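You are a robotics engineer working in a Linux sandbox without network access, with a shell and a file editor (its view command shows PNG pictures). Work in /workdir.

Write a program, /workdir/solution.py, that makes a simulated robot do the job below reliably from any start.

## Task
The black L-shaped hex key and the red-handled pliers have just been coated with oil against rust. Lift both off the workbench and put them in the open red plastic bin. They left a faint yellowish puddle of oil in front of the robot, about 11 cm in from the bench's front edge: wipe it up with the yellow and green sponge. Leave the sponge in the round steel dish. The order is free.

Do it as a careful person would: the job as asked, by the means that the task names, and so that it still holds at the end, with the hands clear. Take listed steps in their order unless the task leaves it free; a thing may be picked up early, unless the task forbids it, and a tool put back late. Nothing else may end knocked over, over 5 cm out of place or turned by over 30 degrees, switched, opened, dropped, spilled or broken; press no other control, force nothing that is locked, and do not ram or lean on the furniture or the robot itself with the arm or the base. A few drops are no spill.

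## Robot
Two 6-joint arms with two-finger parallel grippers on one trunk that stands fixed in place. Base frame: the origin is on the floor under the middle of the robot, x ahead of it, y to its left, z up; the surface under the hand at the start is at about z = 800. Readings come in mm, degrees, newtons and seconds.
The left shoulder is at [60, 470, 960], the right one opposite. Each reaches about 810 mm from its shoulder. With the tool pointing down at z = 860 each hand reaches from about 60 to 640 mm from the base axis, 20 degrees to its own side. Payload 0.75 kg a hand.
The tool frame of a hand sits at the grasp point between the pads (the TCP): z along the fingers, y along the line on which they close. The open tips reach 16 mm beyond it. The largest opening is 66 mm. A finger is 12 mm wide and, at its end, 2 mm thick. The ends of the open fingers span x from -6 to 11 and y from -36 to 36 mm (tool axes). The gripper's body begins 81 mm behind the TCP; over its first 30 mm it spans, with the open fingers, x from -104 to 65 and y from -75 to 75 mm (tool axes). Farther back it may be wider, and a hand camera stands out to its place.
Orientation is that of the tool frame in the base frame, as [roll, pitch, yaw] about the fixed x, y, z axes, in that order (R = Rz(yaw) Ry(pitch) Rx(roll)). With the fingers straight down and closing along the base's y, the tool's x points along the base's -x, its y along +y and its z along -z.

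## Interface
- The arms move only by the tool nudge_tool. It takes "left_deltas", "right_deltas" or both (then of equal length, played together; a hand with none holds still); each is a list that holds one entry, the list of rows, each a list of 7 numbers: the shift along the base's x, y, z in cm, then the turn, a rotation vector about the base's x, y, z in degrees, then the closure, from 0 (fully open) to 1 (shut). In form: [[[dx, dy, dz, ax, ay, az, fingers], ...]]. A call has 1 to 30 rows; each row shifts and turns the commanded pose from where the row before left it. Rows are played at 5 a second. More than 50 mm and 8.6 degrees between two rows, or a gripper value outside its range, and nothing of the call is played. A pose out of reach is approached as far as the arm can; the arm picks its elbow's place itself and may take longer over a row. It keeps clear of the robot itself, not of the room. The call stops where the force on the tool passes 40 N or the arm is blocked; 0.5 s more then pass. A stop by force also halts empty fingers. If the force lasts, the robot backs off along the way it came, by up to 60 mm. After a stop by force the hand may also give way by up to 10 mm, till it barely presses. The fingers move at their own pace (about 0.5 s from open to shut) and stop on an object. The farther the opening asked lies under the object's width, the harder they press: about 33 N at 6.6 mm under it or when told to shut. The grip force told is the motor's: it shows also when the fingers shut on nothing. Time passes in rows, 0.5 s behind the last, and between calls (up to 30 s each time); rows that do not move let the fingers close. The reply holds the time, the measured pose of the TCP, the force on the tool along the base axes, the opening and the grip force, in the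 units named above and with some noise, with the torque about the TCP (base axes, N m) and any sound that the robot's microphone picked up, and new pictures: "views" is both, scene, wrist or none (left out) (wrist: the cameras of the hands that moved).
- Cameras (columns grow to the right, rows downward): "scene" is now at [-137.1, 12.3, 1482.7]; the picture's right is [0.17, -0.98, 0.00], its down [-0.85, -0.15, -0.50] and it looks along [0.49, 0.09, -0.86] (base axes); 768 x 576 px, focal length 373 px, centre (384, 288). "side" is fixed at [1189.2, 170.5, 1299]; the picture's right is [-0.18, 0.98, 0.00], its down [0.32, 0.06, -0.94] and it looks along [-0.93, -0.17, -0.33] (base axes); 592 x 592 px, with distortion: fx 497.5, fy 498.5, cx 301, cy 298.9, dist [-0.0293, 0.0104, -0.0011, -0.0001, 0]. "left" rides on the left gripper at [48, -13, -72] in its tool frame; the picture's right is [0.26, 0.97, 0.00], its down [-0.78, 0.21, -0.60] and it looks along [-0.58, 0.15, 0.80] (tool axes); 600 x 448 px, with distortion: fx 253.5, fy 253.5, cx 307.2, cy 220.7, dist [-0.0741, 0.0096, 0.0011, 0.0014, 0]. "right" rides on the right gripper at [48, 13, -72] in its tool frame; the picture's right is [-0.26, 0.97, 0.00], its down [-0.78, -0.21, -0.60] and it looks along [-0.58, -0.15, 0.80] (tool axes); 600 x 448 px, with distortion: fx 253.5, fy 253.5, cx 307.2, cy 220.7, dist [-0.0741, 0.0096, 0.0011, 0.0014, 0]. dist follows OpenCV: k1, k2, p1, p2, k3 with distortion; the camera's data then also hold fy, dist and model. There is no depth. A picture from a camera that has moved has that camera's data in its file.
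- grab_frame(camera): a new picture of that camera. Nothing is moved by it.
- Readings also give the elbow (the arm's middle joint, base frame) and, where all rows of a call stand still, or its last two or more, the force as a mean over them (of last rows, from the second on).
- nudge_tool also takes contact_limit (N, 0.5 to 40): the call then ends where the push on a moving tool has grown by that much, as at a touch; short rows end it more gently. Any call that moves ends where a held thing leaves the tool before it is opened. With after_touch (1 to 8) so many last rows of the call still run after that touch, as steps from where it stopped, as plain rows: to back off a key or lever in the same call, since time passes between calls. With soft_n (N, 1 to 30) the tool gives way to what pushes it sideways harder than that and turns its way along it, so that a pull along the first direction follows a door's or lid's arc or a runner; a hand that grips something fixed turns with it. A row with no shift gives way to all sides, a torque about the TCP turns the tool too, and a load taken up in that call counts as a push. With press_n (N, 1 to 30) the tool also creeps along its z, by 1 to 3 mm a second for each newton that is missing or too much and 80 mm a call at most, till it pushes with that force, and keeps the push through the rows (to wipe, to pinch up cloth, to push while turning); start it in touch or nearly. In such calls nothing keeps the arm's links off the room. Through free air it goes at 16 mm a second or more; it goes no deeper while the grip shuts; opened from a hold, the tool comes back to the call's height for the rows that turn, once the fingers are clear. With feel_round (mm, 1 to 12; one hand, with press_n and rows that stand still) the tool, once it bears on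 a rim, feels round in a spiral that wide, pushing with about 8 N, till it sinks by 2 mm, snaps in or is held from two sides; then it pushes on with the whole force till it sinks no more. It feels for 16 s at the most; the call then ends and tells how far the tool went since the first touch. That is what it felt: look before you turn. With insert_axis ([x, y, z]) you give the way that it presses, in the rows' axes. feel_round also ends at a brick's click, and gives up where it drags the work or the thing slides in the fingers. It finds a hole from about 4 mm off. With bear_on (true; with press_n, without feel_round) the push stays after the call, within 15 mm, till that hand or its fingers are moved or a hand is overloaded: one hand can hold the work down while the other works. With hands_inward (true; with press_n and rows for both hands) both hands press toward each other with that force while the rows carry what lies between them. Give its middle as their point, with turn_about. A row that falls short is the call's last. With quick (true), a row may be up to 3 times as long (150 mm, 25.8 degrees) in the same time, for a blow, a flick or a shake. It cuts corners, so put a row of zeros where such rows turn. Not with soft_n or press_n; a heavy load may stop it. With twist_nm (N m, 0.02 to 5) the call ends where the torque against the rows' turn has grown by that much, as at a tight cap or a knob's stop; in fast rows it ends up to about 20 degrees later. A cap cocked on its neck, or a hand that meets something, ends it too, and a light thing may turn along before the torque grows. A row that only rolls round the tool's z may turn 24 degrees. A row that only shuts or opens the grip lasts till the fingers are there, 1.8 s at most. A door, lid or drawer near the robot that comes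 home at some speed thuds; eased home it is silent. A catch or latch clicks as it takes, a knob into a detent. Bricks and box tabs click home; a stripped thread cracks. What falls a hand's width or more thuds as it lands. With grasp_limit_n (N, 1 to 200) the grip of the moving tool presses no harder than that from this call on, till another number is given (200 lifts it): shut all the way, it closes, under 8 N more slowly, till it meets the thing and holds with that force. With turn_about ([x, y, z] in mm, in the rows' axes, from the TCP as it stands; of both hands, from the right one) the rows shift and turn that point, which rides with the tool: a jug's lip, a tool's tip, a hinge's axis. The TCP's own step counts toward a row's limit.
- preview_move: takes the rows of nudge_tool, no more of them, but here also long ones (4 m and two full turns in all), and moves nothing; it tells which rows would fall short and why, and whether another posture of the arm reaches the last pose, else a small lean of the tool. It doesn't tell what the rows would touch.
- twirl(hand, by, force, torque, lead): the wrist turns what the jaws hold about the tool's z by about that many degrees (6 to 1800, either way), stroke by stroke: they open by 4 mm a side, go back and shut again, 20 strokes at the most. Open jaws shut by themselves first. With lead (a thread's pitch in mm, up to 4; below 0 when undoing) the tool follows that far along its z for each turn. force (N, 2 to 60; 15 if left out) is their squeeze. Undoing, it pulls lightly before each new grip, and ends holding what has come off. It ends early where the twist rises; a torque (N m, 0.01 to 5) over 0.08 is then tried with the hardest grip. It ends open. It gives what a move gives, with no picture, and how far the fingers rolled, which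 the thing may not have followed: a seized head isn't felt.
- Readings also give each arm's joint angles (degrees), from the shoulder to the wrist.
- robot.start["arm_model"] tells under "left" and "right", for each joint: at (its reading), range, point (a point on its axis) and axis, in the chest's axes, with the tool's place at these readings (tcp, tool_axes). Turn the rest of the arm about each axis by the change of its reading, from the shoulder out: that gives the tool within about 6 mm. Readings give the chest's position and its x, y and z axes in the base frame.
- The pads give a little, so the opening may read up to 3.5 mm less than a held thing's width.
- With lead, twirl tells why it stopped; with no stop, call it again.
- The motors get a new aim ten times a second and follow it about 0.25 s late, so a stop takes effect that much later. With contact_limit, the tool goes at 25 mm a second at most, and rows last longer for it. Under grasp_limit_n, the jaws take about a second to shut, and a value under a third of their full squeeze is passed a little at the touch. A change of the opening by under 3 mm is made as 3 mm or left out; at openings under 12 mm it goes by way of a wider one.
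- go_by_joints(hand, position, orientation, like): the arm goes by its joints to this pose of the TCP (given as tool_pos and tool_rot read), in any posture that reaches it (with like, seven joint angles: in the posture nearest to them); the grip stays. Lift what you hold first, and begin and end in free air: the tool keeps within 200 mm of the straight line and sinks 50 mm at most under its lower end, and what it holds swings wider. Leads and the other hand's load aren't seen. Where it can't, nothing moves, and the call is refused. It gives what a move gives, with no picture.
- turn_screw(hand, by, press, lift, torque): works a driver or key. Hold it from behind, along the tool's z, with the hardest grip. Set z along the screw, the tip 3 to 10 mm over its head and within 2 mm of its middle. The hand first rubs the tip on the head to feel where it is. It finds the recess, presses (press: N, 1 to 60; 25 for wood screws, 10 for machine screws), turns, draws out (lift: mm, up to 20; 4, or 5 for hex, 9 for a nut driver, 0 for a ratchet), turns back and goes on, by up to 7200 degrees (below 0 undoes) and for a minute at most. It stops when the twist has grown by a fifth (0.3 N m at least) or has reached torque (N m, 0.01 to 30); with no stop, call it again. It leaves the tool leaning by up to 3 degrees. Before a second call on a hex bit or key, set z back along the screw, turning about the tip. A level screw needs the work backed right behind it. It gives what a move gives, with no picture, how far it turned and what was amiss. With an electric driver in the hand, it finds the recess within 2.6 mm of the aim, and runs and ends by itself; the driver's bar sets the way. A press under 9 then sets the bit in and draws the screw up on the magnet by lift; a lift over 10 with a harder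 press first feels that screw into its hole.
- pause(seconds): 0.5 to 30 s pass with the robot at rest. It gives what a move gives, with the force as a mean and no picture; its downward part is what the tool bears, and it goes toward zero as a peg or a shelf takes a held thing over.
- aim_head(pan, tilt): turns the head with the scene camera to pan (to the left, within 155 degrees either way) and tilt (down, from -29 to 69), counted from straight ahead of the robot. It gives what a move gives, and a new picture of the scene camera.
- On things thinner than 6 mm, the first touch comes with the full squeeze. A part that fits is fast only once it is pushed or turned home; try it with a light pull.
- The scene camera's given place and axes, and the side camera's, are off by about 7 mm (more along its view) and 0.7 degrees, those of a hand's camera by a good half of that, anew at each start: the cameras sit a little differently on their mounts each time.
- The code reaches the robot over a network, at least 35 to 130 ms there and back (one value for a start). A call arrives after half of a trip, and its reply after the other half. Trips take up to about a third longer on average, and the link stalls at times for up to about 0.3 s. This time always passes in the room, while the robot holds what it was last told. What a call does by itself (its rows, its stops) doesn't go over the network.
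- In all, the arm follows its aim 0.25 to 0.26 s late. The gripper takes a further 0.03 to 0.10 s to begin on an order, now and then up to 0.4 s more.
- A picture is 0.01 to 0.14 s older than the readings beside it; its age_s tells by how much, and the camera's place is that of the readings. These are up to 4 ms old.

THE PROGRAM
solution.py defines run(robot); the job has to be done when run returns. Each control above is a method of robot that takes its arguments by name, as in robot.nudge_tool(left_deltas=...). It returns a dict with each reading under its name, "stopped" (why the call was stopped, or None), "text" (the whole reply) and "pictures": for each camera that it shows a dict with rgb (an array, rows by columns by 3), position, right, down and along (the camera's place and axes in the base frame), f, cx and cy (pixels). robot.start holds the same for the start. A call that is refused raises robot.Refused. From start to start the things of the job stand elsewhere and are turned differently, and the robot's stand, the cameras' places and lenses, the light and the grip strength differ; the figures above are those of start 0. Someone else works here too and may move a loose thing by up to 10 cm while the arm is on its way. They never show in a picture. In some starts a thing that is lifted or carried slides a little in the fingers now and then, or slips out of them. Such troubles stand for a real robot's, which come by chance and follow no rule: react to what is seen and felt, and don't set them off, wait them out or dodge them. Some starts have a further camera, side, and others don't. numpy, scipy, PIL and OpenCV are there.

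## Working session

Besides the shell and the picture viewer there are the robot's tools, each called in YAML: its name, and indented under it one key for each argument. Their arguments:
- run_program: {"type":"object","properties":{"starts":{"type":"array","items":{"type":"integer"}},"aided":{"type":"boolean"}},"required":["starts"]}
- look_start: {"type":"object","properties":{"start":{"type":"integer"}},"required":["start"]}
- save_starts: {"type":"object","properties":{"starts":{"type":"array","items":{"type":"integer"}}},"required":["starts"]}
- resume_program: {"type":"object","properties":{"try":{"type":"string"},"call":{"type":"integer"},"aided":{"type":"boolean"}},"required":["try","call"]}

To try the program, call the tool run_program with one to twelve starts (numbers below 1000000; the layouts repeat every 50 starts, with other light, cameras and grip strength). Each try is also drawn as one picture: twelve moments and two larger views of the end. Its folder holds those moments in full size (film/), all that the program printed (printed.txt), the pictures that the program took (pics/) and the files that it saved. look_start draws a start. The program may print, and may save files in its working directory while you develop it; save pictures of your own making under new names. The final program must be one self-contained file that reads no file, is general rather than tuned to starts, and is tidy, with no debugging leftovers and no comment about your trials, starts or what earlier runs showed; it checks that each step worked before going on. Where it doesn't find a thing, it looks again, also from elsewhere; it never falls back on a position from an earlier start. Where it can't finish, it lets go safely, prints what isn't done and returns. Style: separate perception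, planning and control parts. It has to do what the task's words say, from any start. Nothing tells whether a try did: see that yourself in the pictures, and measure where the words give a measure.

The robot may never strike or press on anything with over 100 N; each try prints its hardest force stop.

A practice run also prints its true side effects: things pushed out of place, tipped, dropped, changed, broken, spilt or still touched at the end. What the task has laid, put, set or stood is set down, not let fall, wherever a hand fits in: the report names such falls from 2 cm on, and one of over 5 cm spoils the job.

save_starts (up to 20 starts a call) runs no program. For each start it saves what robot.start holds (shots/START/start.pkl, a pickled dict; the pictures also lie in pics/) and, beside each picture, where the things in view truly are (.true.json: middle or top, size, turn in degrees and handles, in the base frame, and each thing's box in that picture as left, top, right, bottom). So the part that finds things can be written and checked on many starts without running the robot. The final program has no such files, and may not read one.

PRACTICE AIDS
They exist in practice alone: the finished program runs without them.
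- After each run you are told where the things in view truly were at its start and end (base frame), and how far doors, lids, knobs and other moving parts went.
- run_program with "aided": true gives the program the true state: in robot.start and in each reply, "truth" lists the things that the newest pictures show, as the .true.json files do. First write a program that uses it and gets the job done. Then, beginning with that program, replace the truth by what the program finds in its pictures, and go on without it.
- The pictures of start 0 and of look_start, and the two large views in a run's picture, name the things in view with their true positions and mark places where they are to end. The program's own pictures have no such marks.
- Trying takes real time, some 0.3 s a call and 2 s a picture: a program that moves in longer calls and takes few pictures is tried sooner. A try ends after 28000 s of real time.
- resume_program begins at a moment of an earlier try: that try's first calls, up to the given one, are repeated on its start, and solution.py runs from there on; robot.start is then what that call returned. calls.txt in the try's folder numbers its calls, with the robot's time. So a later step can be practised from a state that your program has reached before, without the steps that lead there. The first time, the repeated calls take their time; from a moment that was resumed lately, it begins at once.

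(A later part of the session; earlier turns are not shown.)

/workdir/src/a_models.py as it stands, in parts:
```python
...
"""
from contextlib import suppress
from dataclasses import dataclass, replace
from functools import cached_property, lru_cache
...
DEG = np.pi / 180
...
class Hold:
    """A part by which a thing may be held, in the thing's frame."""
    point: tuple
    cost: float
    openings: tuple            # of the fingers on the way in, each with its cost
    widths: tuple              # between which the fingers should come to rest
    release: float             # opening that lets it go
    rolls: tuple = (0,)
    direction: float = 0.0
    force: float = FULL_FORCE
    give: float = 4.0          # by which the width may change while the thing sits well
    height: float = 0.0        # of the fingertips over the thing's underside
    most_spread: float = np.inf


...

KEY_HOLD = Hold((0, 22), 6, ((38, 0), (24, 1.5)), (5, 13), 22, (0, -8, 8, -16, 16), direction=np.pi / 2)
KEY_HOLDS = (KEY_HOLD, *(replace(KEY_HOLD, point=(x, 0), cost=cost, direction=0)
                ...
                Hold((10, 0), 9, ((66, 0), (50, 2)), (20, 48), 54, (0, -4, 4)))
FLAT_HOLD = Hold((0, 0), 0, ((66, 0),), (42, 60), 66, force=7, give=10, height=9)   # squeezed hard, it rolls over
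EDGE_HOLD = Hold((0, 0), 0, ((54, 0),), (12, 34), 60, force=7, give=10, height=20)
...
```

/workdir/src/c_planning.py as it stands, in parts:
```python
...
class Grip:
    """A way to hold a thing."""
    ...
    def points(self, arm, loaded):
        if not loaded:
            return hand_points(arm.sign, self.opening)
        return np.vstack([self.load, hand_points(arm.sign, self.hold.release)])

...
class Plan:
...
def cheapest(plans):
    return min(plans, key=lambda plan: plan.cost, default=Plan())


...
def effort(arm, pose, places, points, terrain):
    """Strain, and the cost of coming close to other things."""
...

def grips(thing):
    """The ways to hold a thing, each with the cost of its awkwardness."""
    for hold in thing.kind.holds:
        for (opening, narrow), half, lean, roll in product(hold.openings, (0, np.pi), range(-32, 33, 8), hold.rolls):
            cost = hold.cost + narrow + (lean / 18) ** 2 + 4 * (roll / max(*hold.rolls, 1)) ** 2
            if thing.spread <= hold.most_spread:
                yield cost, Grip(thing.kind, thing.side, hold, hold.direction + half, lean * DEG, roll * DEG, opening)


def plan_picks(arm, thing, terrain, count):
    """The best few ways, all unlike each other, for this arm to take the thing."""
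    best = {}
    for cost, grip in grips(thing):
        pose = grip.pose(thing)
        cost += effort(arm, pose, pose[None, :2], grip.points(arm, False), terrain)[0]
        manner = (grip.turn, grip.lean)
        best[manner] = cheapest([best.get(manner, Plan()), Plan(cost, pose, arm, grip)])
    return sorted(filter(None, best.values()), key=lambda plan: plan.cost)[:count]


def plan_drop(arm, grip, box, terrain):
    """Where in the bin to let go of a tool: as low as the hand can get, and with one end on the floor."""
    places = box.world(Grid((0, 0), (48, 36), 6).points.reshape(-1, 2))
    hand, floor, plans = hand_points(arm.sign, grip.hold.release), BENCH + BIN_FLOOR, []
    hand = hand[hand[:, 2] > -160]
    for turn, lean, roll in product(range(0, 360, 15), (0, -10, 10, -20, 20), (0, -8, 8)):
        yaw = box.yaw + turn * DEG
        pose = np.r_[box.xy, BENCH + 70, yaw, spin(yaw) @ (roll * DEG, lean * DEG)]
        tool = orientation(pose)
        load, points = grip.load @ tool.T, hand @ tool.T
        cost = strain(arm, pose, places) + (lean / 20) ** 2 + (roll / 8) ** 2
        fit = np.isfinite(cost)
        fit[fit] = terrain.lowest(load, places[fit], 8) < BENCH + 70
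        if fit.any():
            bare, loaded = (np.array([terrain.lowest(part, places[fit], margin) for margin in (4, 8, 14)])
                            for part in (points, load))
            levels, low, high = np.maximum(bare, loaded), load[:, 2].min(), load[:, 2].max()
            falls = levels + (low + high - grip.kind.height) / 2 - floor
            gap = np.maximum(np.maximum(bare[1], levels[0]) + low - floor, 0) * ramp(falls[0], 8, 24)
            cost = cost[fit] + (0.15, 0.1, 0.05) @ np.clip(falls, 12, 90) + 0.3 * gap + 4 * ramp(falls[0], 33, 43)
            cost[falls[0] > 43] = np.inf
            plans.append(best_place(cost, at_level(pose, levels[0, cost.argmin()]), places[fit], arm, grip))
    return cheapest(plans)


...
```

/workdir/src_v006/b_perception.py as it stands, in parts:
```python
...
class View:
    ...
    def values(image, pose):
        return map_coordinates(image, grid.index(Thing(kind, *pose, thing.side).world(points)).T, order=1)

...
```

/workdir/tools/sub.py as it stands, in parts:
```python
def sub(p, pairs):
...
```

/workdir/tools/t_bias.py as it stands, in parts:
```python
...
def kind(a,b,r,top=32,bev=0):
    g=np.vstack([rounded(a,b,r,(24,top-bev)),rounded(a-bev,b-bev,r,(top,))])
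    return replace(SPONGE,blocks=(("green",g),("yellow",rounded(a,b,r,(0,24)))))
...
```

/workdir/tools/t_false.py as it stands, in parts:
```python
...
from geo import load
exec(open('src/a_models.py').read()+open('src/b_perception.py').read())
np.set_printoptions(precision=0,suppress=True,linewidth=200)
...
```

```bash
cd /workdir; python3 - <<'E'
import sys; sys.path.insert(0,'tools')
from sub import sub
sub('src/a_models.py',[
("    rolls: tuple = (0,)\n","    rolls: tuple = ()          # degrees by which one finger may stand higher than the other, each with its cost\n"),
(("KEY_HOLD = Hold(","FLAT_HOLD"),'''KEY_HOLD = Hold((0, 22), 6, ((38, 0), (24, 1.5)), (5, 13), 22, ((8, 1), (16, 4), (24, 10)), direction=np.pi / 2)
KEY_HOLDS = (KEY_HOLD, *(replace(KEY_HOLD, point=(x, 0), cost=cost, direction=0)
                         for x, cost in ((42, 0), (28, 0.6), (58, 0.6), (75, 2.5), (90, 5))))
PLIERS_HOLDS = (Hold((-27, 0), 0, ((66, 0),), (42, 56), 61, ((4, 4),), most_spread=5 * DEG),    # where they balance
                Hold((-14, 0), 4, ((66, 0),), (38, 53), 58, ((4, 4),), most_spread=9 * DEG),
                Hold((10, 0), 9, ((66, 0), (50, 2)), (20, 48), 54, ((4, 4),)))
'''),
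])
sub('src/c_planning.py',[
(("def grips(thing):","def plan_drop"),'''def grips(thing):
    """The ways to hold a thing, each with the cost of its awkwardness; the easiest come first."""
    ways = []
    for hold in (hold for hold in thing.kind.holds if thing.spread <= hold.most_spread):
        rolls = [(0, 0)] + [(way * roll, cost) for roll, cost in hold.rolls for way in (-1, 1)]
        for (opening, narrow), (roll, uneven), half, lean in product(hold.openings, rolls, (0, np.pi), range(-40, 41, 8)):
            grip = Grip(thing.kind, thing.side, hold, hold.direction + half, lean * DEG, roll * DEG, opening)
            ways.append((hold.cost + narrow + uneven + (lean / 18) ** 2, grip))
    return sorted(ways, key=lambda way: way[0])


def plan_picks(arm, thing, terrain, count):
    """The best few ways, all unlike each other, for this arm to take the thing."""
    best = defaultdict(Plan)
    for cost, grip in grips(thing):
        manner = (grip.turn, grip.lean)
        if cost < best[manner].cost:
            pose = grip.pose(thing)
            cost += effort(arm, pose, pose[None, :2], grip.points(arm, False), terrain)[0]
            best[manner] = cheapest([best[manner], Plan(cost, pose, arm, grip)])
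    return sorted(filter(None, best.values()), key=lambda plan: plan.cost)[:count]


'''),
])
sub('src/a_models.py',[("from contextlib import suppress\n","from collections import defaultdict\nfrom contextlib import suppress\n")])
E
./build.sh z_dev; time python3 tools/t_plan.py $(seq 0 29)
```

```text
 0 | l (42, 0) t0 l-16 r0 o38 c0.8 -> 5.3 bin [365. 322. 824.] [384.   0.   0.] 8s | r (-27, 0) t0 l0 r0 o66 c0.0 -> 18.6 relay [314. -23. 800.] [120.   0.   0.] 3s | r (0, 0) t0 l0 r0 o66 c0.0 wipe 0.0 dish 0.5 0s
 1 | l (42, 0) t180 l-8 r16 o38 c4.7 -> 4.2 bin [369. 304. 818.] [36.  6. -8.] 7s | l (-27, 0) t180 l16 r0 o66 c3.2 -> 10.4 bin [358. 291. 834.] [-84.   0.   0.] 2s | r (0, 0) t0 l-8 r0 o66 c0.2 wipe 0.0 dish 0.5 0s
 2 | l (28, 0) t180 l16 r8 o38 c3.5 -> 5.5 bin [355. 280. 829.] [11. -8. -2.] 8s | r (-27, 0) t0 l0 r0 o66 c0.0 -> 18.6 relay [307. -26. 800.] [105.   0.   0.] 3s | r (0, 0) t180 l0 r0 o66 c0.0 wipe 0.0 dish 0.5 0s
 3 | l (0, 22) t90 l-40 r8 o38 c14.6 -> 3.6 bin [384.  98. 825.] [-14.   0.   0.] 2s | r (-27, 0) t0 l-8 r0 o66 c0.7 -> 21.2 bin [372.  80. 851.] [-89.  20.   0.] 1s | r (0, 0) t0 l-16 r0 o66 c1.3 wipe 1.0 dish 0.5 0s
 4 | l (58, 0) t0 l-16 r8 o38 c7.3 -> 4.8 bin [387. 199. 813.] [389.  12.  -5.] 6s | r (-27, 0) t0 l0 r0 o66 c0.0 -> 18.9 relay [339. -19. 800.] [135.   0.   0.] 2s | r (0, 0) t180 l0 r0 o66 c0.0 wipe 0.1 dish 0.5 0s
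 5 | l (42, 0) t180 l-16 r8 o38 c2.5 -> 4.4 bin [358. 289. 817.] [-44.  -7.  -7.] 7s | r (-27, 0) t0 l0 r0 o66 c0.0 -> 18.6 relay [280.  -7. 800.] [90.  0.  0.] 2s | r (0, 0) t180 l0 r0 o66 c0.0 wipe 0.0 dish 0.5 0s
 6 | l (58, 0) t180 l-24 r-8 o38 c5.9 -> 6.7 bin [389. 212. 834.] [-91.   0.   0.] 7s | r (-27, 0) t0 l-8 r0 o66 c0.2 -> 18.7 relay [320.  13. 801.] [90.  8. -0.] 1s | r (0, 0) t180 l0 r0 o66 c0.0 wipe 0.1 dish 0.5 0s
 7 | l (42, 0) t0 l-16 r-8 o38 c2.5 -> 5.2 bin [293. 177. 826.] [3. 0. 0.] 7s | r (-27, 0) t0 l0 r0 o66 c0.0 -> 19.2 relay [339. -39. 800.] [135.   0.   0.] 1s | r (0, 0) t180 l0 r0 o66 c0.0 wipe 0.0 dish 0.5 0s
 8 | l (42, 0) t180 l0 r-8 o38 c2.2 -> 3.9 bin [353. 311. 819.] [56.  8. -6.] 5s | l (-27, 0) t180 l16 r0 o66 c3.2 -> 10.7 bin [342. 306. 834.] [-64.   0.   0.] 2s | r (0, 0) t180 l-8 r0 o66 c0.2 wipe 0.0 dish 0.5 0s
 9 | l (42, 0) t180 l16 r-8 o38 c4.7 -> 5.6 bin [289. 311. 826.] [290.  -3.   8.] 7s | r (-27, 0) t0 l0 r0 o66 c0.0 -> 18.7 relay [307. -26. 800.] [105.   0.   0.] 2s | r (0, 0) t180 l0 r0 o66 c0.0 wipe 0.0 dish 0.0 0s
10 | l (58, 0) t0 l-16 r0 o38 c2.7 -> 4.8 bin [320. 138. 810.] [289.  -7. -11.] 2s | r (-27, 0) t180 l0 r0 o66 c0.0 -> 19.2 relay [314. -43. 800.] [300.   0.   0.] 1s | r (0, 0) t0 l-8 r0 o66 c0.2 wipe 1.1 dish 0.5 0s
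11 | l (42, 0) t180 l-16 r16 o38 c7.5 -> 3.9 bin [342. 221. 824.] [387.   5.  -9.] 3s | r (-27, 0) t180 l-8 r0 o66 c0.7 -> 18.8 relay [340. -13. 801.] [450.   8.  -0.] 2s | r (0, 0) t180 l-16 r0 o66 c0.8 wipe 0.1 dish 0.5 0s
12 | l (42, 0) t180 l-16 r0 o38 c1.2 -> 4.3 bin [309. 176. 810.] [36.  6. -8.] 2s | r (-27, 0) t180 l0 r0 o66 c0.1 -> 20.4 relay [294. -83. 800.] [300.   0.   0.] 1s | r (0, 0) t180 l-8 r0 o66 c0.2 wipe 1.4 dish 0.5 0s
13 | l (58, 0) t0 l24 r8 o38 c6.6 -> 5.7 bin [357. 178. 823.] [-23.  -3.  12.] 7s | r (-27, 0) t180 l0 r0 o66 c0.3 -> 19.5 relay [354. -43. 800.] [300.   0.   0.] 1s | r (0, 0) t180 l0 r0 o66 c0.0 wipe 0.0 dish 0.5 0s
14 | l (42, 0) t180 l0 r0 o38 c0.8 -> 3.9 bin [341. 239. 816.] [298.  -9.  -5.] 7s | l (-27, 0) t180 l16 r0 o66 c3.2 -> 10.6 bin [359. 250. 834.] [-2.  0.  0.] 2s | r (0, 0) t0 l0 r0 o66 c0.0 wipe 0.5 dish 0.0 0s
15 | l (42, 0) t180 l-16 r0 o38 c1.3 -> 3.9 bin [374. 276. 810.] [379.   3.  -9.] 7s | r (-27, 0) t180 l0 r0 o66 c0.0 -> 18.6 relay [287.   6. 800.] [435.   0.   0.] 1s | r (0, 0) t180 l-16 r0 o66 c0.8 wipe 0.3 dish 0.5 0s
16 | l (58, 0) t0 l0 r0 o38 c1.4 -> 4.9 bin [297. 271. 819.] [48. 13. -1.] 6s | l (-27, 0) t0 l24 r0 o66 c3.1 -> 12.7 bin [302. 235. 837.] [-72.   0.   0.] 2s | r (0, 0) t0 l-16 r0 o66 c0.8 wipe 2.1 dish 0.5 0s
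17 | l (42, 0) t180 l-16 r8 o38 c4.9 -> 4.4 bin [398. 248. 817.] [63.  9. -5.] 3s | r (-27, 0) t0 l-8 r0 o66 c0.2 -> 18.8 relay [340.  -7. 801.] [90.  8. -0.] 1s | r (0, 0) t0 l0 r0 o66 c0.0 wipe 0.1 dish 0.6 0s
18 | l (0, 22) t90 l-32 r8 o38 c11.9 -> 3.6 bin [379. 217. 822.] [-138.    0.    0.] 4s | r (-27, 0) t0 l-8 r0 o66 c0.2 -> 18.9 relay [340.  -7. 801.] [90.  8. -0.] 1s | r (0, 0) t0 l0 r0 o66 c0.0 wipe 0.0 dish 0.5 0s
19 | l (42, 0) t180 l-8 r-16 o38 c6.0 -> 3.9 bin [290. 292. 813.] [37.  6. -8.] 6s | r (-27, 0) t180 l0 r0 o66 c0.0 -> 18.6 relay [313. -14. 800.] [465.   0.   0.] 1s | r (0, 0) t180 l-8 r0 o66 c0.2 wipe 0.5 dish 0.5 0s
20 | l (42, 0) t180 l-8 r0 o38 c0.7 -> 4.6 bin [330. 273. 807.] [-92. -10.   0.] 7s | l (-27, 0) t180 l16 r0 o66 c3.7 -> 10.3 bin [331. 286. 834.] [-32.   0.   0.] 2s | r (0, 0) t180 l-8 r0 o66 c0.2 wipe 0.0 dish 0.5 0s
21 | l (0, 22) t270 l-8 r0 o38 c8.0 -> 3.6 bin [316. 156. 806.] [-97.   0.   0.] 7s | r (-27, 0) t0 l0 r0 o66 c0.0 -> 18.8 relay [326. -17. 800.] [300.   0.   0.] 2s | r (0, 0) t180 l0 r0 o66 c0.0 wipe 0.1 dish 0.5 0s
22 | l (28, 0) t0 l-24 r8 o38 c4.1 -> 7.0 bin [310. 340. 828.] [44. 13. -2.] 7s | l (-27, 0) t0 l-32 r0 o66 c3.2 -> 11.3 bin [315. 328. 844.] [-91. -10.   0.] 2s | r (0, 0) t180 l-16 r0 o66 c0.8 wipe 1.2 dish 0.5 0s
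23 | l (42, 0) t180 l0 r-8 o38 c1.3 -> 3.9 bin [352. 307. 819.] [-59.  -9.  -5.] 6s | l (-27, 0) t180 l32 r0 o66 c5.2 -> 11.5 bin [388. 319. 844.] [ 1. -0. 10.] 2s | r (0, 0) t180 l-8 r0 o66 c0.2 wipe 0.4 dish 0.5 0s
24 | l (58, 0) t0 l0 r-16 o38 c10.4 -> 4.6 bin [360. 179. 829.] [61.  9. -5.] 3s | r (-27, 0) t180 l0 r0 o66 c0.6 -> 21.5 relay [374. -83. 800.] [300.   0.   0.] 1s | r (0, 0) t180 l-16 r0 o66 c0.8 wipe 0.6 dish 0.5 0s
25 | l (58, 0) t0 l-24 r8 o38 c7.4 -> 5.3 bin [437. 248. 821.] [264. -11.  -7.] 6s | r (-27, 0) t0 l-16 r0 o66 c1.1 -> 19.3 relay [380.  13. 801.] [90. 16. -0.] 1s | r (0, 0) t180 l-8 r0 o66 c0.2 wipe 0.1 dish 0.5 0s
26 | l (58, 0) t0 l32 r-8 o38 c7.5 -> 7.5 bin [352. 298. 836.] [ 8. -1. 10.] 7s | r (-27, 0) t0 l-8 r0 o66 c0.2 -> 18.8 relay [340.  -7. 801.] [90.  8. -0.] 1s | r (0, 0) t180 l0 r0 o66 c0.0 wipe 0.1 dish 0.5 0s
27 | l (58, 0) t0 l24 r-8 o38 c6.2 -> 6.4 bin [360. 195. 823.] [ 9. -9.  9.] 8s | r (-27, 0) t0 l0 r0 o66 c0.0 -> 18.7 relay [321. -21. 800.] [315.   0.   0.] 2s | r (0, 0) t0 l0 r0 o66 c0.0 wipe 0.1 dish 0.5 0s
28 | l (42, 0) t180 l0 r0 o38 c0.3 -> 3.9 bin [348. 270. 816.] [-71.  -9.  -3.] 7s | l (-27, 0) t180 l16 r0 o66 c3.2 -> 10.3 bin [351. 282. 834.] [-11.   0.   0.] 2s | r (0, 0) t180 l-8 r0 o66 c0.2 wipe 0.0 dish 0.5 0s
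29 | l (42, 0) t180 l-16 r0 o38 c0.8 -> 4.0 bin [382. 345. 810.] [72. 10. -3.] 7s | l (-27, 0) t180 l16 r0 o66 c4.8 -> 10.3 bin [393. 315. 834.] [-48.   0.   0.] 2s | r (0, 0) t180 l-16 r0 o66 c0.8 wipe 0.0 dish 0.5 0s
real	3m58.444s
user	3m58.406s
sys	0m0.140s
```

run_program:
  starts: [2,3,10,12,24,25]

```text
start 2: the program ran to its end; ended at 610 s after 394 calls; force stops 4, the hardest at 42 N; side effects: none; picture: runs/018_start2/film.png
truly, at the start (base frame, mm): hex key middle [522.0, 24.0, 805.0], turned -90.0 degrees; parts bin middle [342.0, 278.0, 862.0], turned -19.0 degrees; pliers middle [424.0, -84.0, 808.0], turned 86.0 degrees; sponge middle [362.0, -264.0, 816.0]; steel parts dish middle [551.0, -304.0, 821.0], turned 179.0 degrees; new pump inlet nut middle [611.0, -107.0, 937.0], turned to -0.0 degrees (shut 0.0, open 360.0)
truly, at the end (base frame, mm): hex key middle [331.0, 292.0, 809.0], turned 102.0 degrees; parts bin middle [343.0, 278.0, 862.0], turned -19.0 degrees; pliers middle [352.0, 279.0, 821.0], turned 70.0 degrees; sponge middle [548.0, -304.0, 846.0]; steel parts dish middle [551.0, -304.0, 821.0], turned 179.0 degrees; right washer wheel middle [635.0, 437.0, 953.0], turned to 0.0 degrees (shut 0.0, open 360.0)
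truly, parts that move: new pump inlet nut turns from 0 (shut) to 360 (open) degrees: -0 at the start, -0 to -0 on the way, -0 at the end; right washer wheel turns from 0 (shut) to 360 (open) degrees: 0 at the start, 0 to 0 on the way, 0 at the end; new pump soap barb slides from 0 (shut) to 0 (open) mm: 0 at the start, 0 to 0 on the way, 0 at the end
[#94] Looking again: the pliers slipped out of the fingers.
[#108] Looking again: the pliers lies elsewhere.
[#147] Looking again: the pliers slid in the fingers.
[#182] Looking again: something on the bench has moved.
[#228] Looking again: the left arm was stopped: stopped in row 2 (left hand): the force on the tool passed its limit at 42 N (the readings are from after the stop); the commanded pose is now the measured one.
[#283] Looking again: the sponge slid in the fingers.
[#309] Looking again: something on the bench has moved.
[#394] Done.

start 3: the program ran to its end; ended at 753 s after 549 calls; force stops 0; side effects: sponge is still touched; hex key was let fall 3 cm into its place; pliers was let fall 3 cm into its place; picture: runs/018_start3/film.png
truly, at the start (base frame, mm): hex key middle [547.0, -36.0, 805.0], turned 121.0 degrees; parts bin middle [372.0, 80.0, 862.0], turned 1.0 degrees; pliers middle [451.0, -138.0, 808.0], turned 0.0 degrees; sponge middle [400.0, -342.0, 816.0]; steel parts dish middle [540.0, -300.0, 821.0], turned -90.0 degrees; right washer wheel middle [686.0, 386.0, 953.0], turned to 0.0 degrees (shut 0.0, open 360.0); hose coupler middle [743.0, 646.0, 1169.0], turned -135.0 degrees; new pump inlet nut middle [661.0, -157.0, 937.0], turned to -0.0 degrees (shut 0.0, open 360.0); dipstick middle [818.0, 436.0, 1101.0], turned -124.0 degrees; oil filler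 neck middle [830.0, 439.0, 1090.0], slid to -0.0 (shut 0.0, open 0.0); fuel tank middle [820.0, 528.0, 1192.0], slid to -0.0 (shut 0.0, open 0.0); pump bolt middle [646.0, 688.0, 806.0], turned -138.0 degrees
truly, at the end (base frame, mm): hex key middle [364.0, 59.0, 809.0], turned 3.0 degrees; parts bin middle [372.0, 80.0, 862.0], turned 1.0 degrees; pliers middle [371.0, 75.0, 817.0], turned -86.0 degrees; sponge middle [251.0, -372.0, 1085.0]; steel parts dish middle [540.0, -300.0, 821.0], turned -90.0 degrees; right washer wheel middle [686.0, 386.0, 953.0], turned to 0.0 degrees (shut 0.0, open 360.0)
truly, parts that move: right washer wheel turns from 0 (shut) to 360 (open) degrees: 0 at the start, 0 to 0 on the way, 0 at the end; new pump inlet nut turns from 0 (shut) to 360 (open) degrees: -0 at the start, -0 to -0 on the way, -0 at the end; oil filler neck slides from 0 (shut) to 0 (open) mm: -0 at the start, -0 to -0 on the way, -0 at the end; fuel tank slides from 0 (shut) to 0 (open) mm: -0 at the start, -0 to -0 on the way, -0 at the end; new pump soap barb slides from 0 (shut) to 0 (open) mm: 0 at the start, 0 to 0 on the way, 0 at the end
[#163] Looking again: the sponge slid in the fingers.
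[#203] Looking again: something on the bench has moved.
[#252] Looking again: the sponge slid in the fingers.
[#382] Looking again: the sponge slid in the fingers.
[#457] Looking again: something on the bench has moved.
[#479] Looking again: the sponge can't be found.
[#502] Looking again: the sponge can't be found.
[#525] Looking again: the sponge can't be found.
[#547] Looking again: the sponge can't be found.
[#549] Not done: the oil wiped up, the sponge in the dish.

start 10: the program ran to its end; ended at 471 s after 363 calls; force stops 0; side effects: pliers was let fall 2 cm into its place; picture: runs/018_start10/film.png
truly, at the start (base frame, mm): hex key middle [524.0, 73.0, 805.0], turned -116.0 degrees; parts bin middle [309.0, 146.0, 862.0], turned 79.0 degrees; pliers middle [380.0, -73.0, 808.0], turned -165.0 degrees; sponge middle [311.0, -197.0, 816.0]; steel parts dish middle [470.0, -236.0, 821.0], turned 175.0 degrees; new pump inlet nut middle [611.0, -107.0, 937.0], turned to -0.0 degrees (shut 0.0, open 360.0); socket middle [615.0, 58.0, 813.0], turned -75.0 degrees; socket middle [619.0, 94.0, 813.0], turned -95.0 degrees; socket middle [615.0, 130.0, 813.0], turned -115.0 degrees; socket middle [619.0, 22.0, 813.0], turned -55.0 degrees
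truly, at the end (base frame, mm): hex key middle [301.0, 140.0, 809.0], turned -158.0 degrees; parts bin middle [307.0, 150.0, 862.0], turned 79.0 degrees; pliers middle [301.0, 152.0, 820.0], turned 171.0 degrees; sponge middle [469.0, -239.0, 830.0]; steel parts dish middle [470.0, -236.0, 821.0], turned 175.0 degrees; right washer wheel middle [635.0, 437.0, 953.0], turned to 0.0 degrees (shut 0.0, open 360.0)
truly, parts that move: new pump inlet nut turns from 0 (shut) to 360 (open) degrees: -0 at the start, -0 to -0 on the way, -0 at the end; right washer wheel turns from 0 (shut) to 360 (open) degrees: 0 at the start, 0 to 0 on the way, 0 at the end; new pump soap barb slides from 0 (shut) to 0 (open) mm: 0 at the start, 0 to 0 on the way, 0 at the end
[#16] Looking again: the hex key lies elsewhere.
[#242] Looking again: the sponge slid in the fingers.
[#363] Done.

start 12: the program ran to its end; ended at 573 s after 408 calls; force stops 0; side effects: none; picture: runs/018_start12/film.png
truly, at the start (base frame, mm): hex key middle [509.0, 100.0, 805.0], turned 64.0 degrees; parts bin middle [300.0, 151.0, 862.0], turned 6.0 degrees; pliers middle [406.0, -78.0, 808.0], turned -173.0 degrees; sponge middle [345.0, -206.0, 816.0]; steel parts dish middle [490.0, -250.0, 821.0], turned -90.0 degrees; new pump inlet nut middle [611.0, -107.0, 937.0], turned to -0.0 degrees (shut 0.0, open 360.0)
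truly, at the end (base frame, mm): hex key middle [289.0, 190.0, 809.0], turned 124.0 degrees; parts bin middle [299.0, 154.0, 862.0], turned 6.0 degrees; pliers middle [307.0, 165.0, 819.0], turned 96.0 degrees; sponge middle [463.0, -261.0, 846.0]; steel parts dish middle [469.0, -262.0, 821.0], turned -65.0 degrees; right washer wheel middle [635.0, 437.0, 953.0], turned to 0.0 degrees (shut 0.0, open 360.0)
truly, parts that move: new pump inlet nut turns from 0 (shut) to 360 (open) degrees: -0 at the start, -20.4 to -0 on the way, -20.4 at the end; right washer wheel turns from 0 (shut) to 360 (open) degrees: 0 at the start, 0 to 0 on the way, 0 at the end; new pump soap barb slides from 0 (shut) to 0 (open) mm: 0 at the start, 0 to 0 on the way, 0 at the end
[#94] Looking again: the pliers slipped out of the fingers.
[#235] Looking again: the fingers missed the sponge.
[#241] Looking again: something on the bench has moved.
[#382] Looking again: something on the bench has moved.
[#408] Done.

start 24: the program ran to its end; ended at 991 s after 749 calls; force stops 0; side effects: pliers was let fall 2 cm into its place; picture: runs/018_start24/film.png
truly, at the start (base frame, mm): hex key middle [568.0, 55.0, 805.0], turned -43.0 degrees; parts bin middle [365.0, 147.0, 862.0], turned 31.0 degrees; pliers middle [467.0, -120.0, 808.0], turned -173.0 degrees; sponge middle [337.0, -327.0, 816.0]; steel parts dish middle [501.0, -312.0, 821.0], turned -158.0 degrees; new pump inlet nut middle [661.0, -157.0, 937.0], turned to -0.0 degrees (shut 0.0, open 360.0)
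truly, at the end (base frame, mm): hex key middle [353.0, 151.0, 809.0], turned 152.0 degrees; parts bin middle [367.0, 145.0, 862.0], turned 31.0 degrees; pliers middle [359.0, 169.0, 818.0], turned 122.0 degrees; sponge middle [502.0, -313.0, 846.0]; steel parts dish middle [501.0, -312.0, 821.0], turned -158.0 degrees
truly, parts that move: new pump inlet nut turns from 0 (shut) to 360 (open) degrees: -0 at the start, -0 to 14.5 on the way, 9.7 at the end; right washer wheel turns from 0 (shut) to 360 (open) degrees: 0 at the start, 0 to 0 on the way, 0 at the end; new pump soap barb slides from 0 (shut) to 0 (open) mm: 0 at the start, 0 to 0 on the way, 0 at the end
[#28] Looking again: the fingers missed the hex key.
[#38] Looking again: something on the bench has moved.
[#59] Looking again: the fingers missed the hex key.
[#89] Looking again: the fingers missed the hex key.
[#100] Looking again: something on the bench has moved.
[#387] Looking again: the sponge slid in the fingers.
[#460] Looking again: the sponge slid in the fingers.
[#535] Looking again: the sponge slid in the fingers.
[#609] Looking again: the sponge slid in the fingers.
[#642] Looking again: something on the bench has moved.
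[#667] Looking again: the sponge slid in the fingers.
[#695] Looking again: something on the bench has moved.
[#749] Not done: the oil wiped up.

start 25: the program ran to its end; ended at 725 s after 555 calls; force stops 0; side effects: none; picture: runs/018_start25/film.png
truly, at the start (base frame, mm): hex key middle [525.0, 41.0, 805.0], turned -173.0 degrees; parts bin middle [426.0, 263.0, 862.0], turned 54.0 degrees; pliers middle [501.0, -88.0, 808.0], turned 0.0 degrees; sponge middle [399.0, -292.0, 816.0]; steel parts dish middle [564.0, -292.0, 821.0], turned -171.0 degrees; new pump inlet nut middle [711.0, -107.0, 937.0], turned to -0.0 degrees (shut 0.0, open 360.0)
truly, at the end (base frame, mm): hex key middle [461.0, 303.0, 809.0], turned -168.0 degrees; parts bin middle [480.0, 296.0, 862.0], turned 54.0 degrees; pliers middle [480.0, 305.0, 821.0], turned 146.0 degrees; sponge middle [565.0, -305.0, 830.0]; steel parts dish middle [564.0, -292.0, 821.0], turned -170.0 degrees
truly, parts that move: new pump inlet nut turns from 0 (shut) to 360 (open) degrees: -0 at the start, -0 to -0 on the way, -0 at the end; new pump soap barb slides from 0 (shut) to 0 (open) mm: 0 at the start, 0 to 0 on the way, 0 at the end; right washer wheel turns from 0 (shut) to 360 (open) degrees: 0 at the start, 0 to 0 on the way, 0 at the end; oil filler neck slides from 0 (shut) to 0 (open) mm: -0 at the start, -0 to -0 on the way, -0 at the end
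[#7] Looking again: something on the bench has moved.
[#141] Looking again: the pliers slipped out of the fingers.
[#243] Looking again: the sponge slid in the fingers.
[#275] Looking again: the sponge lies elsewhere.
[#278] Looking again: the sponge lies elsewhere.
[#280] Looking again: something on the bench has moved.
[#321] Looking again: the sponge slid in the fingers.
[#352] Looking again: something on the bench has moved.
[#391] Looking again: the sponge slid in the fingers.
[#423] Looking again: something on the bench has moved.
[#467] Looking again: the sponge slid in the fingers.
[#555] Not done: the oil wiped up.
```

```bash
cd /workdir; for s in 24; do n=$(grep -v "^      goal\|truth" runs/018_start$s/log.txt | grep -v "^    #.*\] *$" | grep -n "TAKE right sponge" | head -1 | cut -d: -f1); echo $n; done; awk '/TAKE right sponge/{f=1} f' runs/018_start24/log.txt | grep -v "track \(bin\|dish\)" | sed 's/ offs .*//' | cut -c1-190 | head -150
```

```text
168
TAKE right sponge at (0, 0) turn 0 lean -16 roll 0 open 66 cost 2.2 [ 346.8 -329.4  809. ] [ 20.2   5.5 -15. ]
    #347 t496 right 8 rows [  78.    47.5 -192.2]  -> w 65.9 g 0.0 F [0.4, -1.0, 7.0]  
      goal [ 346.8 -329.4  909. ] [ 20.2   5.5 -15. ] err [-1.  -2.   4.8] [-0.1  0.5 -0.5]
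  track sponge0(346.8,-329.4,20.2,1 m0.85 v1.00) -> sponge0(346.5,-329.5,20.5,1 m0.85 v0.92)
  survey #348 moved=False 
    #349 t498 right 1 rows [0. 0. 0.] {'views': 'wrist'} -> w 65.9 g 0.0 F [-0.8, -0.4, 6.7]  
  look right ok=True shift [7.8 0.3 0.6] twist [ 2.1 -0.1 -3.4] pose [ 342.  -329.2  913.8] [ 20.1   6.1 -15.3]
  track sponge0(346.8,-329.4,20.2,1 m0.85 v1.00) -> sponge0(345.4,-328.5,20.4,1 m0.91 v0.92)
    #350 t500 right 2 rows [  3.4   0.9 -15. ]  -> w 65.9 g 0.1 F [-0.1, -0.9, 7.3]  
      goal [ 345.4 -328.5  898.8] [ 20.4   5.6 -15. ] err [0.1 0.7 0.8] [ 0.1  0.2 -0.1]
    #351 t501 right 2 rows [ -0.1  -0.6 -15. ]  -> w 65.9 g 0.0 F [0.3, 0.3, 6.7]  
      goal [ 345.4 -328.5  884.6] [ 20.4   5.6 -15. ] err [0.1 1.1 0.3] [ 0.3  0.1 -0.1]
    #352 t502 right 2 rows [-0.1 -1.1 -8.9]  -> w 65.9 g 0.2 F [-0.3, 0.0, 7.6]  
      goal [ 345.4 -328.5  876. ] [ 20.4   5.6 -15. ] err [-0.1 -1.1 -0.1] [-0.3 -0.5  0.1]
    #353 t503 right 1 rows [0. 0. 0.] {'views': 'wrist'} -> w 65.9 g 0.0 F [-0.1, -0.5, 7.4]  
  look right ok=True shift [ 8.4 -0.1  0.8] twist [ 2.  -0.  -3.5] pose [ 345.8 -330.1  875.8] [ 20.    4.9 -14.8]
  track sponge0(345.4,-328.5,20.4,1 m0.91 v0.92) -> sponge0(345.3,-328.3,19.7,1 m0.88 v0.95)
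    #354 t505 right 2 rows [ -0.6   1.6 -15. ]  -> w 65.9 g 0.1 F [2.7, -0.5, 7.0]  
      goal [ 345.3 -328.3  860.8] [ 19.7   5.4 -15.1] err [ 0.6 -0.4  0.5] [ 0.2 -0.  -0.1]
    #355 t506 right 2 rows [ -0.6   0.4 -14.3]  -> w 65.9 g 0.0 F [1.6, 0.4, 6.8]  
      goal [ 345.3 -328.3  847. ] [ 19.7   5.4 -15.1] err [-0.   1.  -0.2] [-0.2  0.2 -0. ]
    #356 t507 right 1 rows [0. 0. 0.] {'views': 'wrist'} -> w 65.9 g 0.0 F [0.2, 0.1, 7.7]  
  look right ok=True shift [ 8.8 -0.6  0.5] twist [ 2.1 -0.2 -3.6] pose [ 345.6 -328.   846.2] [ 19.4   5.6 -15.2]
  track sponge0(345.3,-328.3,19.7,1 m0.88 v0.95) -> sponge0(345.5,-327.9,20.5,1 m0.88 v0.99)
    #357 t509 right 2 rows [  0.4  -1.1 -10.2]  -> w 65.9 g 0.1 F [0.8, 0.4, 7.6]  
      goal [ 345.9 -329.1  836. ] [ 20.5   5.6 -15. ] err [0.1 0.4 0.5] [-0.1 -0.2  0.1]
    #358 t510 right 2 rows [ -0.2  -0.5 -12.5]  -> w 65.9 g 0.0 F [0.9, 3.2, 7.5]  
      goal [ 345.9 -329.1  824. ] [ 20.5   5.6 -15. ] err [ 0.3  0.5 -0. ] [ 0.4  0.2 -0.3]
    #359 t512 right 4 rows [0. 0. 0.] {'grasp_limit_n': 200.0} -> w 58.6 g 1.4 F [-1.4, 0.6, 5.3]  
    #360 t513 right 4 rows [0. 0. 0.] {'grasp_limit_n': 200.0} -> w 65.9 g 0.1 F [-0.4, 0.6, 5.0]  
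    #361 t514 right 1 rows [ 0.   0.  -7.9]  -> w 65.9 g 0.0 F [1.7, 1.0, 8.5]  
      goal [ 345.5 -329.6  814.9] [ 20.5   5.7 -15.2] err [-0.   0.7  1.2] [ 0.1 -0.   0.1]
    #362 t515 right 2 rows [ 0.  -0.7 -8.1]  -> w 65.9 g 0.1 F [1.5, 0.9, 8.2]  
      goal [ 345.5 -329.6  808. ] [ 20.5   5.7 -15.2] err [ 0.1 -0.   0.1] [ 0.  -0.   0.1]
    #363 t518 right 4 rows [0. 0. 0.] {'grasp_limit_n': 7} -> w 53.0 g 4.2 F [0.0, 0.9, 2.2]  
    #364 t519 right 4 rows [0. 0. 0.] {'grasp_limit_n': 7} -> w 53.0 g 3.3 F [-0.2, 0.1, 1.8]  
    #365 t521 right 2 rows [ 0.  0. 12.]  -> w 50.2 g 4.7 F [4.7, 2.9, -9.0]  
      goal [ 345.5 -329.8  818.4] [ 20.7   5.7 -15.2] err [-6.4 -3.4 -9.4] [-0.2 -0.7  1.8]
    #366 t522 right 2 rows [ 5.9  3.2 12. ]  -> w 50.2 g 4.4 F [0.4, 1.0, -12.6]  
      goal [ 345.5 -329.8  821. ] [ 20.7   5.7 -15.2] err [-0.9 -0.5 -1.4] [ 0.3 -0.   0.3]
    #367 t523 right 2 rows [ 0.8  0.5 12. ]  -> w 50.2 g 4.5 F [1.8, -1.7, -11.1]  
      goal [ 345.5 -329.8  831.6] [ 20.7   5.7 -15.2] err [ 1.7 -0.5 -0.3] [-0.4 -0.3 -0.4]
WIPE right cost 0.9 [ 596.4 -213.   809. ] [ 45.   11.3 -11.3] [[[596.0, -213.0], [484.0, -101.0]], [[612.0, -198.0], [499.0, -85.0]], [[616.0, -171.0], [515.0, -70.0]]]
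    #368 t524 right 2 rows [ 0.  0. 12.]  -> w 50.2 g 4.3 F [1.4, -0.8, -11.5]  
      goal [ 347.2 -330.4  843.3] [ 20.4   5.4 -15.6] err [-0.4 -0.1 -0.3] [ 0.1 -0.1  0.1]
    #369 t525 right 2 rows [ 0.4  0.1 12. ]  -> w 50.2 g 5.0 F [0.3, 2.0, -10.6]  
      goal [ 347.2 -330.4  855. ] [ 20.4   5.4 -15.6] err [-0.4  1.2 -0.1] [ 0.1  0.3 -0.1]
    #370 t526 right 2 rows [ 0.4 -1.1 12. ]  -> w 50.2 g 5.2 F [0.7, 2.1, -10.7]  
      goal [ 347.2 -330.4  866.9] [ 20.4   5.4 -15.6] err [ 1.1  0.6 -0.6] [ 0.1  0.3 -0.1]
    #371 t527 right 4 rows [-1.1 -0.5 69.8]  -> w 50.2 g 4.5 F [2.6, 0.3, -9.8]  
      goal [ 347.2 -330.4  936.1] [ 20.4   5.4 -15.6] err [2.4 0.  0.4] [-0.  -0.3  0.2]
    #372 t531 right 13 rows [247.  117.  -16.4]  -> w 50.2 g 4.5 F [-21.2, -8.9, -4.4]  
      goal [ 596.4 -213.   920.1] [ 45.   11.3 -11.3] err [-0.3  2.9  3.7] [-0.1  1.  -0.4]
  survey #373 moved=False 
    #374 t532 right 1 rows [0. 0. 0.] {'views': 'wrist'} -> w 50.2 g 4.7 F [-20.9, -9.7, -4.2]  
  look right ok=True shift [12.2 -3.6  2.7] twist [ 2.1 -0.2 -2.8] pose [ 600.2 -212.8  925.9] [ 45.7  12.6 -11.5]
    #375 t533 right 2 rows [ -3.8   0.1 -15. ]  -> w 50.2 g 4.7 F [3.9, 1.8, 4.3]  
      goal [ 596.4 -213.   910.9] [ 45.   11.3 -11.3] err [ 2.  -1.3  4.3] [-0.2  0.3 -0.2]
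    #376 t534 right 2 rows [ -2.    1.4 -15. ]  -> w 50.2 g 4.6 F [1.9, -0.3, 5.9]  
      goal [ 596.4 -213.   900.2] [ 45.   11.3 -11.3] err [-0.  -0.5  1.3] [-0.   0.1 -0.1]
    #377 t535 right 2 rows [  0.    0.5 -15. ]  -> w 50.2 g 4.9 F [2.1, 1.7, 5.3]  
      goal [ 596.4 -213.   886.5] [ 45.   11.3 -11.3] err [ 0.7 -0.5  0.6] [-0.   0.  -0.1]
    #378 t536 right 2 rows [ -0.7   0.5 -15. ]  -> w 50.2 g 4.7 F [3.0, 0.3, 6.1]  
      goal [ 596.4 -213.   872.1] [ 45.   11.3 -11.3] err [-0.6 -0.  -0.5] [ 0.1 -0.  -0. ]
    #379 t538 right 2 rows [  0.6   0.  -15. ]  -> w 50.2 g 4.5 F [2.0, 1.1, 5.8]  
      goal [ 596.4 -213.   856.6] [ 45.   11.3 -11.3] err [-0.1  0.1  0.5] [-0.  -0.3 -0.1]
    #380 t538 right 2 rows [  0.1  -0.2 -15. ]  -> w 50.2 g 5.0 F [3.3, 1.2, 5.4]  
      goal [ 596.4 -213.   842.1] [ 45.   11.3 -11.3] err [-0.1  0.6 -0.2] [-0.2 -0.1 -0. ]
    #381 t539 right 1 rows [ 0.1 -0.6 -5.9]  -> w 50.2 g 5.3 F [-0.5, 0.5, 5.6]  
      goal [ 596.4 -213.   836. ] [ 45.   11.3 -11.3] err [-1.3  1.3 -0.6] [0.4 0.  0.2]
  survey #382 moved=False 
    #383 t541 right 2 rows [  1.2  -1.3 -15. ]  -> w 50.2 g 5.2 F [2.2, 1.9, 5.1]  
      goal [ 596.4 -213.   820.4] [ 45.   11.3 -11.3] err [-1.1  0.3  0.7] [0.2 0.1 0. ]
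    #384 t542 right 2 rows [  1.1  -0.3 -15. ]  -> w 50.2 g 5.1 F [-0.5, 0.2, 7.2]  
      goal [ 596.4 -213.   806.1] [ 45.   11.3 -11.3] err [1.1 0.2 1.9] [-0.   0.2 -0.1]
    #385 t547 right 23 rows [-1.1 -0.2  0. ] {'press_n': 3, 'insert_axis': [0, 0, -1]} -> w 50.6 g 5.2 F [-20.0, -4.3, 7.5]  
      goal [ 596.4 -213.   808. ] [ 45.   11.3 -11.3] err [-4.4 10.6 -4.5] [ 0.4  1.  -0.3]
    #386 t553 right 24 rows [19.9  5.   0. ] {'press_n': 3, 'insert_axis': [0, 0, -1]} -> w 38.6 g 8.9 F [-30.3, -7.8, 8.0]  
    #387 t555 right 6 rows [0. 0. 0.]  -> w 38.6 g 8.0 F [-28.6, -5.8, 7.9]  
!! Looking again: the sponge slid in the fingers.
PUT right sponge cost 0.3 [ 540. -160.  809.] [ 15.    4.1 -15.5]
    #388 t556 right 2 rows [ 0.  0. 12.]  -> w 38.6 g 7.8 F [-20.4, -3.9, 2.0]  
      goal [ 608.7 -193.4  815.1] [ 47.   11.2 -11.1] err [ -1.5  -2.3 -10.8] [ 0.1 -0.4  0.8]
    #389 t557 right 2 rows [ 1.3  2.2 12. ]  -> w 38.4 g 7.0 F [-20.1, -4.9, -2.5]  
      goal [ 608.7 -193.4  816.3] [ 47.   11.2 -11.1] err [ -1.4  -5.3 -10.1] [-0.2 -0.9  1.2]
    #390 t558 right 2 rows [ 1.1  5.  12. ]  -> w 38.4 g 7.9 F [5.1, 4.5, -4.8]  
      goal [ 608.7 -193.4  818.2] [ 47.   11.2 -11.1] err [ -1.  -5. -12.] [-0.4 -0.7  1. ]
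    #391 t559 right 2 rows [ 0.7  4.8 12. ]  -> w 38.4 g 7.2 F [1.9, 1.6, -9.9]  
      goal [ 608.7 -193.4  818.2] [ 47.   11.2 -11.1] err [ -0.7  -4.7 -11. ] [-0.7 -0.6  1. ]
    #392 t560 right 2 rows [ 0.4  4.5 12. ]  -> w 38.4 g 7.8 F [1.0, -0.4, -9.3]  
      goal [ 608.7 -193.4  819.2] [ 47.   11.2 -11.1] err [ 6.  -2.2  5.4] [-1.6  0.5 -1. ]
    #393 t561 right 2 rows [-5.8  2.4 12. ]  -> w 38.4 g 7.4 F [1.3, 1.0, -8.6]  
      goal [ 608.7 -193.4  836.6] [ 47.   11.2 -11.1] err [ 1.3 -0.1  0.1] [-0.4  0.3 -0.3]
    #394 t562 right 2 rows [-1.2  0.2 12. ]  -> w 38.4 g 7.1 F [5.0, 1.9, -7.3]  
      goal [ 608.7 -193.4  848.7] [ 47.   11.2 -11.1] err [ 0.  -0.3 -0.4] [ 0.2 -0.3  0.2]
    #395 t563 right 2 rows [-0.1  0.2 12. ]  -> w 38.4 g 7.3 F [2.2, -0.2, -8.3]  
      goal [ 608.7 -193.4  860.3] [ 47.   11.2 -11.1] err [ 0.8  0.3 -0.2] [ 0.5 -0.1 -0.1]
    #396 t564 right 2 rows [-0.7 -0.4 22. ]  -> w 38.4 g 7.3 F [1.4, 0.7, -8.2]  
      goal [ 608.7 -193.4  882.1] [ 47.   11.2 -11.1] err [ 1.4  1.2 -0.2] [0. 0. 0.]
    #397 t567 right 8 rows [-70.2  32.4 -15.8]  -> w 38.4 g 7.8 F [19.9, 14.3, -1.1]  
      goal [ 540.  -160.   866.1] [ 15.    4.1 -15.5] err [ 2.  -1.3  9.4] [ 0.1 -1.7 -1. ]
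  survey #398 moved=False 
    #399 t568 right 1 rows [0. 0. 0.] {'views': 'wrist'} -> w 38.4 g 7.8 F [18.8, 13.3, -2.4]  
  look right ok=False shift [12.2 -3.6  2.7] twist [ 2.1 -0.2 -2.8] pose [ 541.6 -161.   875.7] [ 15.    2.1 -16.7]
    #400 t569 right 2 rows [ -1.2   0.5 -15. ]  -> w 38.4 g 7.1 F [15.7, 12.2, -2.3]  
      goal [ 540.  -160.   860.7] [ 15.    4.1 -15.5] err [-1.7  2.1  6. ] [ 0.   0.4 -0.4]
    #401 t570 right 2 rows [  1.8  -1.9 -15. ]  -> w 38.4 g 6.7 F [5.7, 6.0, 3.4]  
      goal [ 540.  -160.   851.6] [ 15.    4.1 -15.5] err [ 1.8  2.3 13.4] [ 0.2  0.9 -1.3]
    #402 t571 right 2 rows [ -1.5  -2.  -15. ]  -> w 38.4 g 7.7 F [-13.5, -8.4, 0.1]  
      goal [ 540. -160.  850.] [ 15.    4.1 -15.5] err [-0.3 -1.2  3.8] [-0.2  0.1 -0. ]
    #403 t572 right 2 rows [  0.3   1.3 -15. ]  -> w 38.4 g 7.5 F [1.7, 1.3, 5.8]  
      goal [ 540.  -160.   838.8] [ 15.    4.1 -15.5] err [ 1.9 -0.   3. ] [-0.2  0.1 -0.2]
    #404 t573 right 1 rows [-1.9  0.1 -5.8]  -> w 38.4 g 7.3 F [2.4, 0.7, 5.6]  
      goal [ 540. -160.  836.] [ 15.    4.1 -15.5] err [ 1.1 -0.8 -0.4] [-0.3 -0.  -0.3]
  survey #405 moved=False 
    #406 t575 right 2 rows [ -1.    0.9 -15. ]  -> w 38.4 g 7.5 F [2.4, 0.9, 5.4]  
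      goal [ 540.  -160.   820.6] [ 15.    4.1 -15.5] err [-0.4 -0.7 -0.3] [ 0.1 -0.2  0.3]
    #407 t576 right 2 rows [  0.3   0.7 -12.3]  -> w 38.6 g 8.1 F [1.6, 1.7, 7.6]  
      goal [ 540. -160.  808.] [ 15.    4.1 -15.5] err [ 0.6 -0.   1.4] [-0.  -0.  -0.4]
  RELEASE sponge z 809.4 load low 800 high 833
    #408 t578 right 4 rows [0. 0. 0.] {'grasp_limit_n': 200.0} -> w 65.9 g 0.1 F [1.5, 0.6, 5.1]  
    #409 t578 right 1 rows [0. 0. 0.] {'views': 'wrist'} -> w 65.9 g 0.1 F [1.2, 0.3, 5.3]  
  look right ok=False shift [12.2 -3.6  2.7] twist [ 2.1 -0.2 -2.8] pose [ 540.2 -160.   807.4] [ 15.1   4.3 -15.8]
  sponge area 68585
    #410 t579 right 2 rows [ 0.  0. 12.]  -> w 65.9 g 0.2 F [-2.8, -1.0, -1.8]  
      goal [ 540.2 -160.   819.4] [ 15.1   4.3 -15.8] err [ -3.8  -2.4 -13.3] [-0.1 -0.6  1. ]
    #411 t580 right 2 rows [ 3.5  2.2 12. ]  -> w 65.9 g 0.1 F [-5.3, -3.6, -5.8]  
      goal [ 540.2 -160.   818.1] [ 15.1   4.3 -15.8] err [-2.1 -1.2 -7.1] [ 0.3 -0.7  1.2]
    #412 t582 right 2 rows [ 1.8  1.  12. ]  -> w 65.9 g 0.1 F [17.2, 13.0, -5.2]  
      goal [ 540.2 -160.   823. ] [ 15.1   4.3 -15.8] err [ 0.1  0.8 -5.8] [ 0.2 -0.1  0.4]
    #413 t583 right 2 rows [-0.2 -0.9 12. ]  -> w 65.9 g 0.1 F [4.4, 2.6, -8.2]  
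      goal [ 540.2 -160.   829.2] [ 15.1   4.3 -15.8] err [-0.3  0.2 -1.8] [0.1 0.  0.1]
    #414 t584 right 2 rows [ 0.3 -0.2 12. ]  -> w 65.9 g 0.1 F [1.2, 0.2, -8.3]  
      goal [ 540.2 -160.   839.4] [ 15.1   4.3 -15.8] err [ 0.1 -0.3 -0.7] [-0.3 -0.1 -0.1]
    #415 t585 right 1 rows [0. 0. 0.] {'views': 'wrist'} -> w 65.9 g 0.0 F [1.9, 0.4, -9.2]  
  look right ok=False shift [12.2 -3.6  2.7] twist [ 2.1 -0.2 -2.8] pose [ 540.4 -160.2  839.2] [ 14.8   4.2 -15.9]
  sponge area 47739
TAKE right sponge at (0, 0) turn 0 lean -16 roll 0 open 66 cost 2.2 [ 540.6 -160.   809. ] [ 15.    4.1 -15.5]
    #416 t587 right 2 rows [ 0.  0. 12.]  -> w 65.9 g 0.0 F [0.9, 0.4, -8.8]  
      goal [ 540.4 -160.2  851.2] [ 14.8   4.2 -15.9] err [ 0.9 -0.3 -1.4] [-0.1 -0.2 -0.1]
    #417 t588 right 2 rows [-0.9  0.2 12. ]  -> w 65.9 g 0.1 F [0.9, 0.6, -8.5]  
      goal [ 540.4 -160.2  861.8] [ 14.8   4.2 -15.9] err [ 0.5 -0.6  0.9] [-0.  -0.2 -0.1]
    #418 t589 right 4 rows [-0.5  0.5 62.3]  -> w 65.9 g 0.0 F [1.9, -0.3, -7.4]  
      goal [ 540.4 -160.2  925. ] [ 14.8   4.2 -15.9] err [ 3.5  1.9 -0.8] [ 0.1 -0.1  0.2]
    #419 t590 right 1 rows [ -3.1  -1.7 -15.2]  -> w 65.9 g 0.0 F [19.5, 14.6, 0.2]  
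      goal [ 540.6 -160.   909. ] [ 15.    4.1 -15.5] err [-0.8  2.2  6. ] [ 0.3  0.6 -0.3]
  track sponge0(540.6,-160.0,15.0,1 m1.00 v1.00) -> sponge0(541.6,-160.0,16.8,1 m0.80 v1.00)
  survey #420 moved=False 
    #421 t592 right 1 rows [0. 0. 0.] {'views': 'wrist'} -> w 65.9 g 0.1 F [18.9, 14.3, -0.5]  
  look right ok=True shift [12.5 -2.2  0. ] twist [ 2.2 -0.1 -2.9] pose [ 540.  -156.6  912.6] [ 15.1   4.9 -15.7]
```

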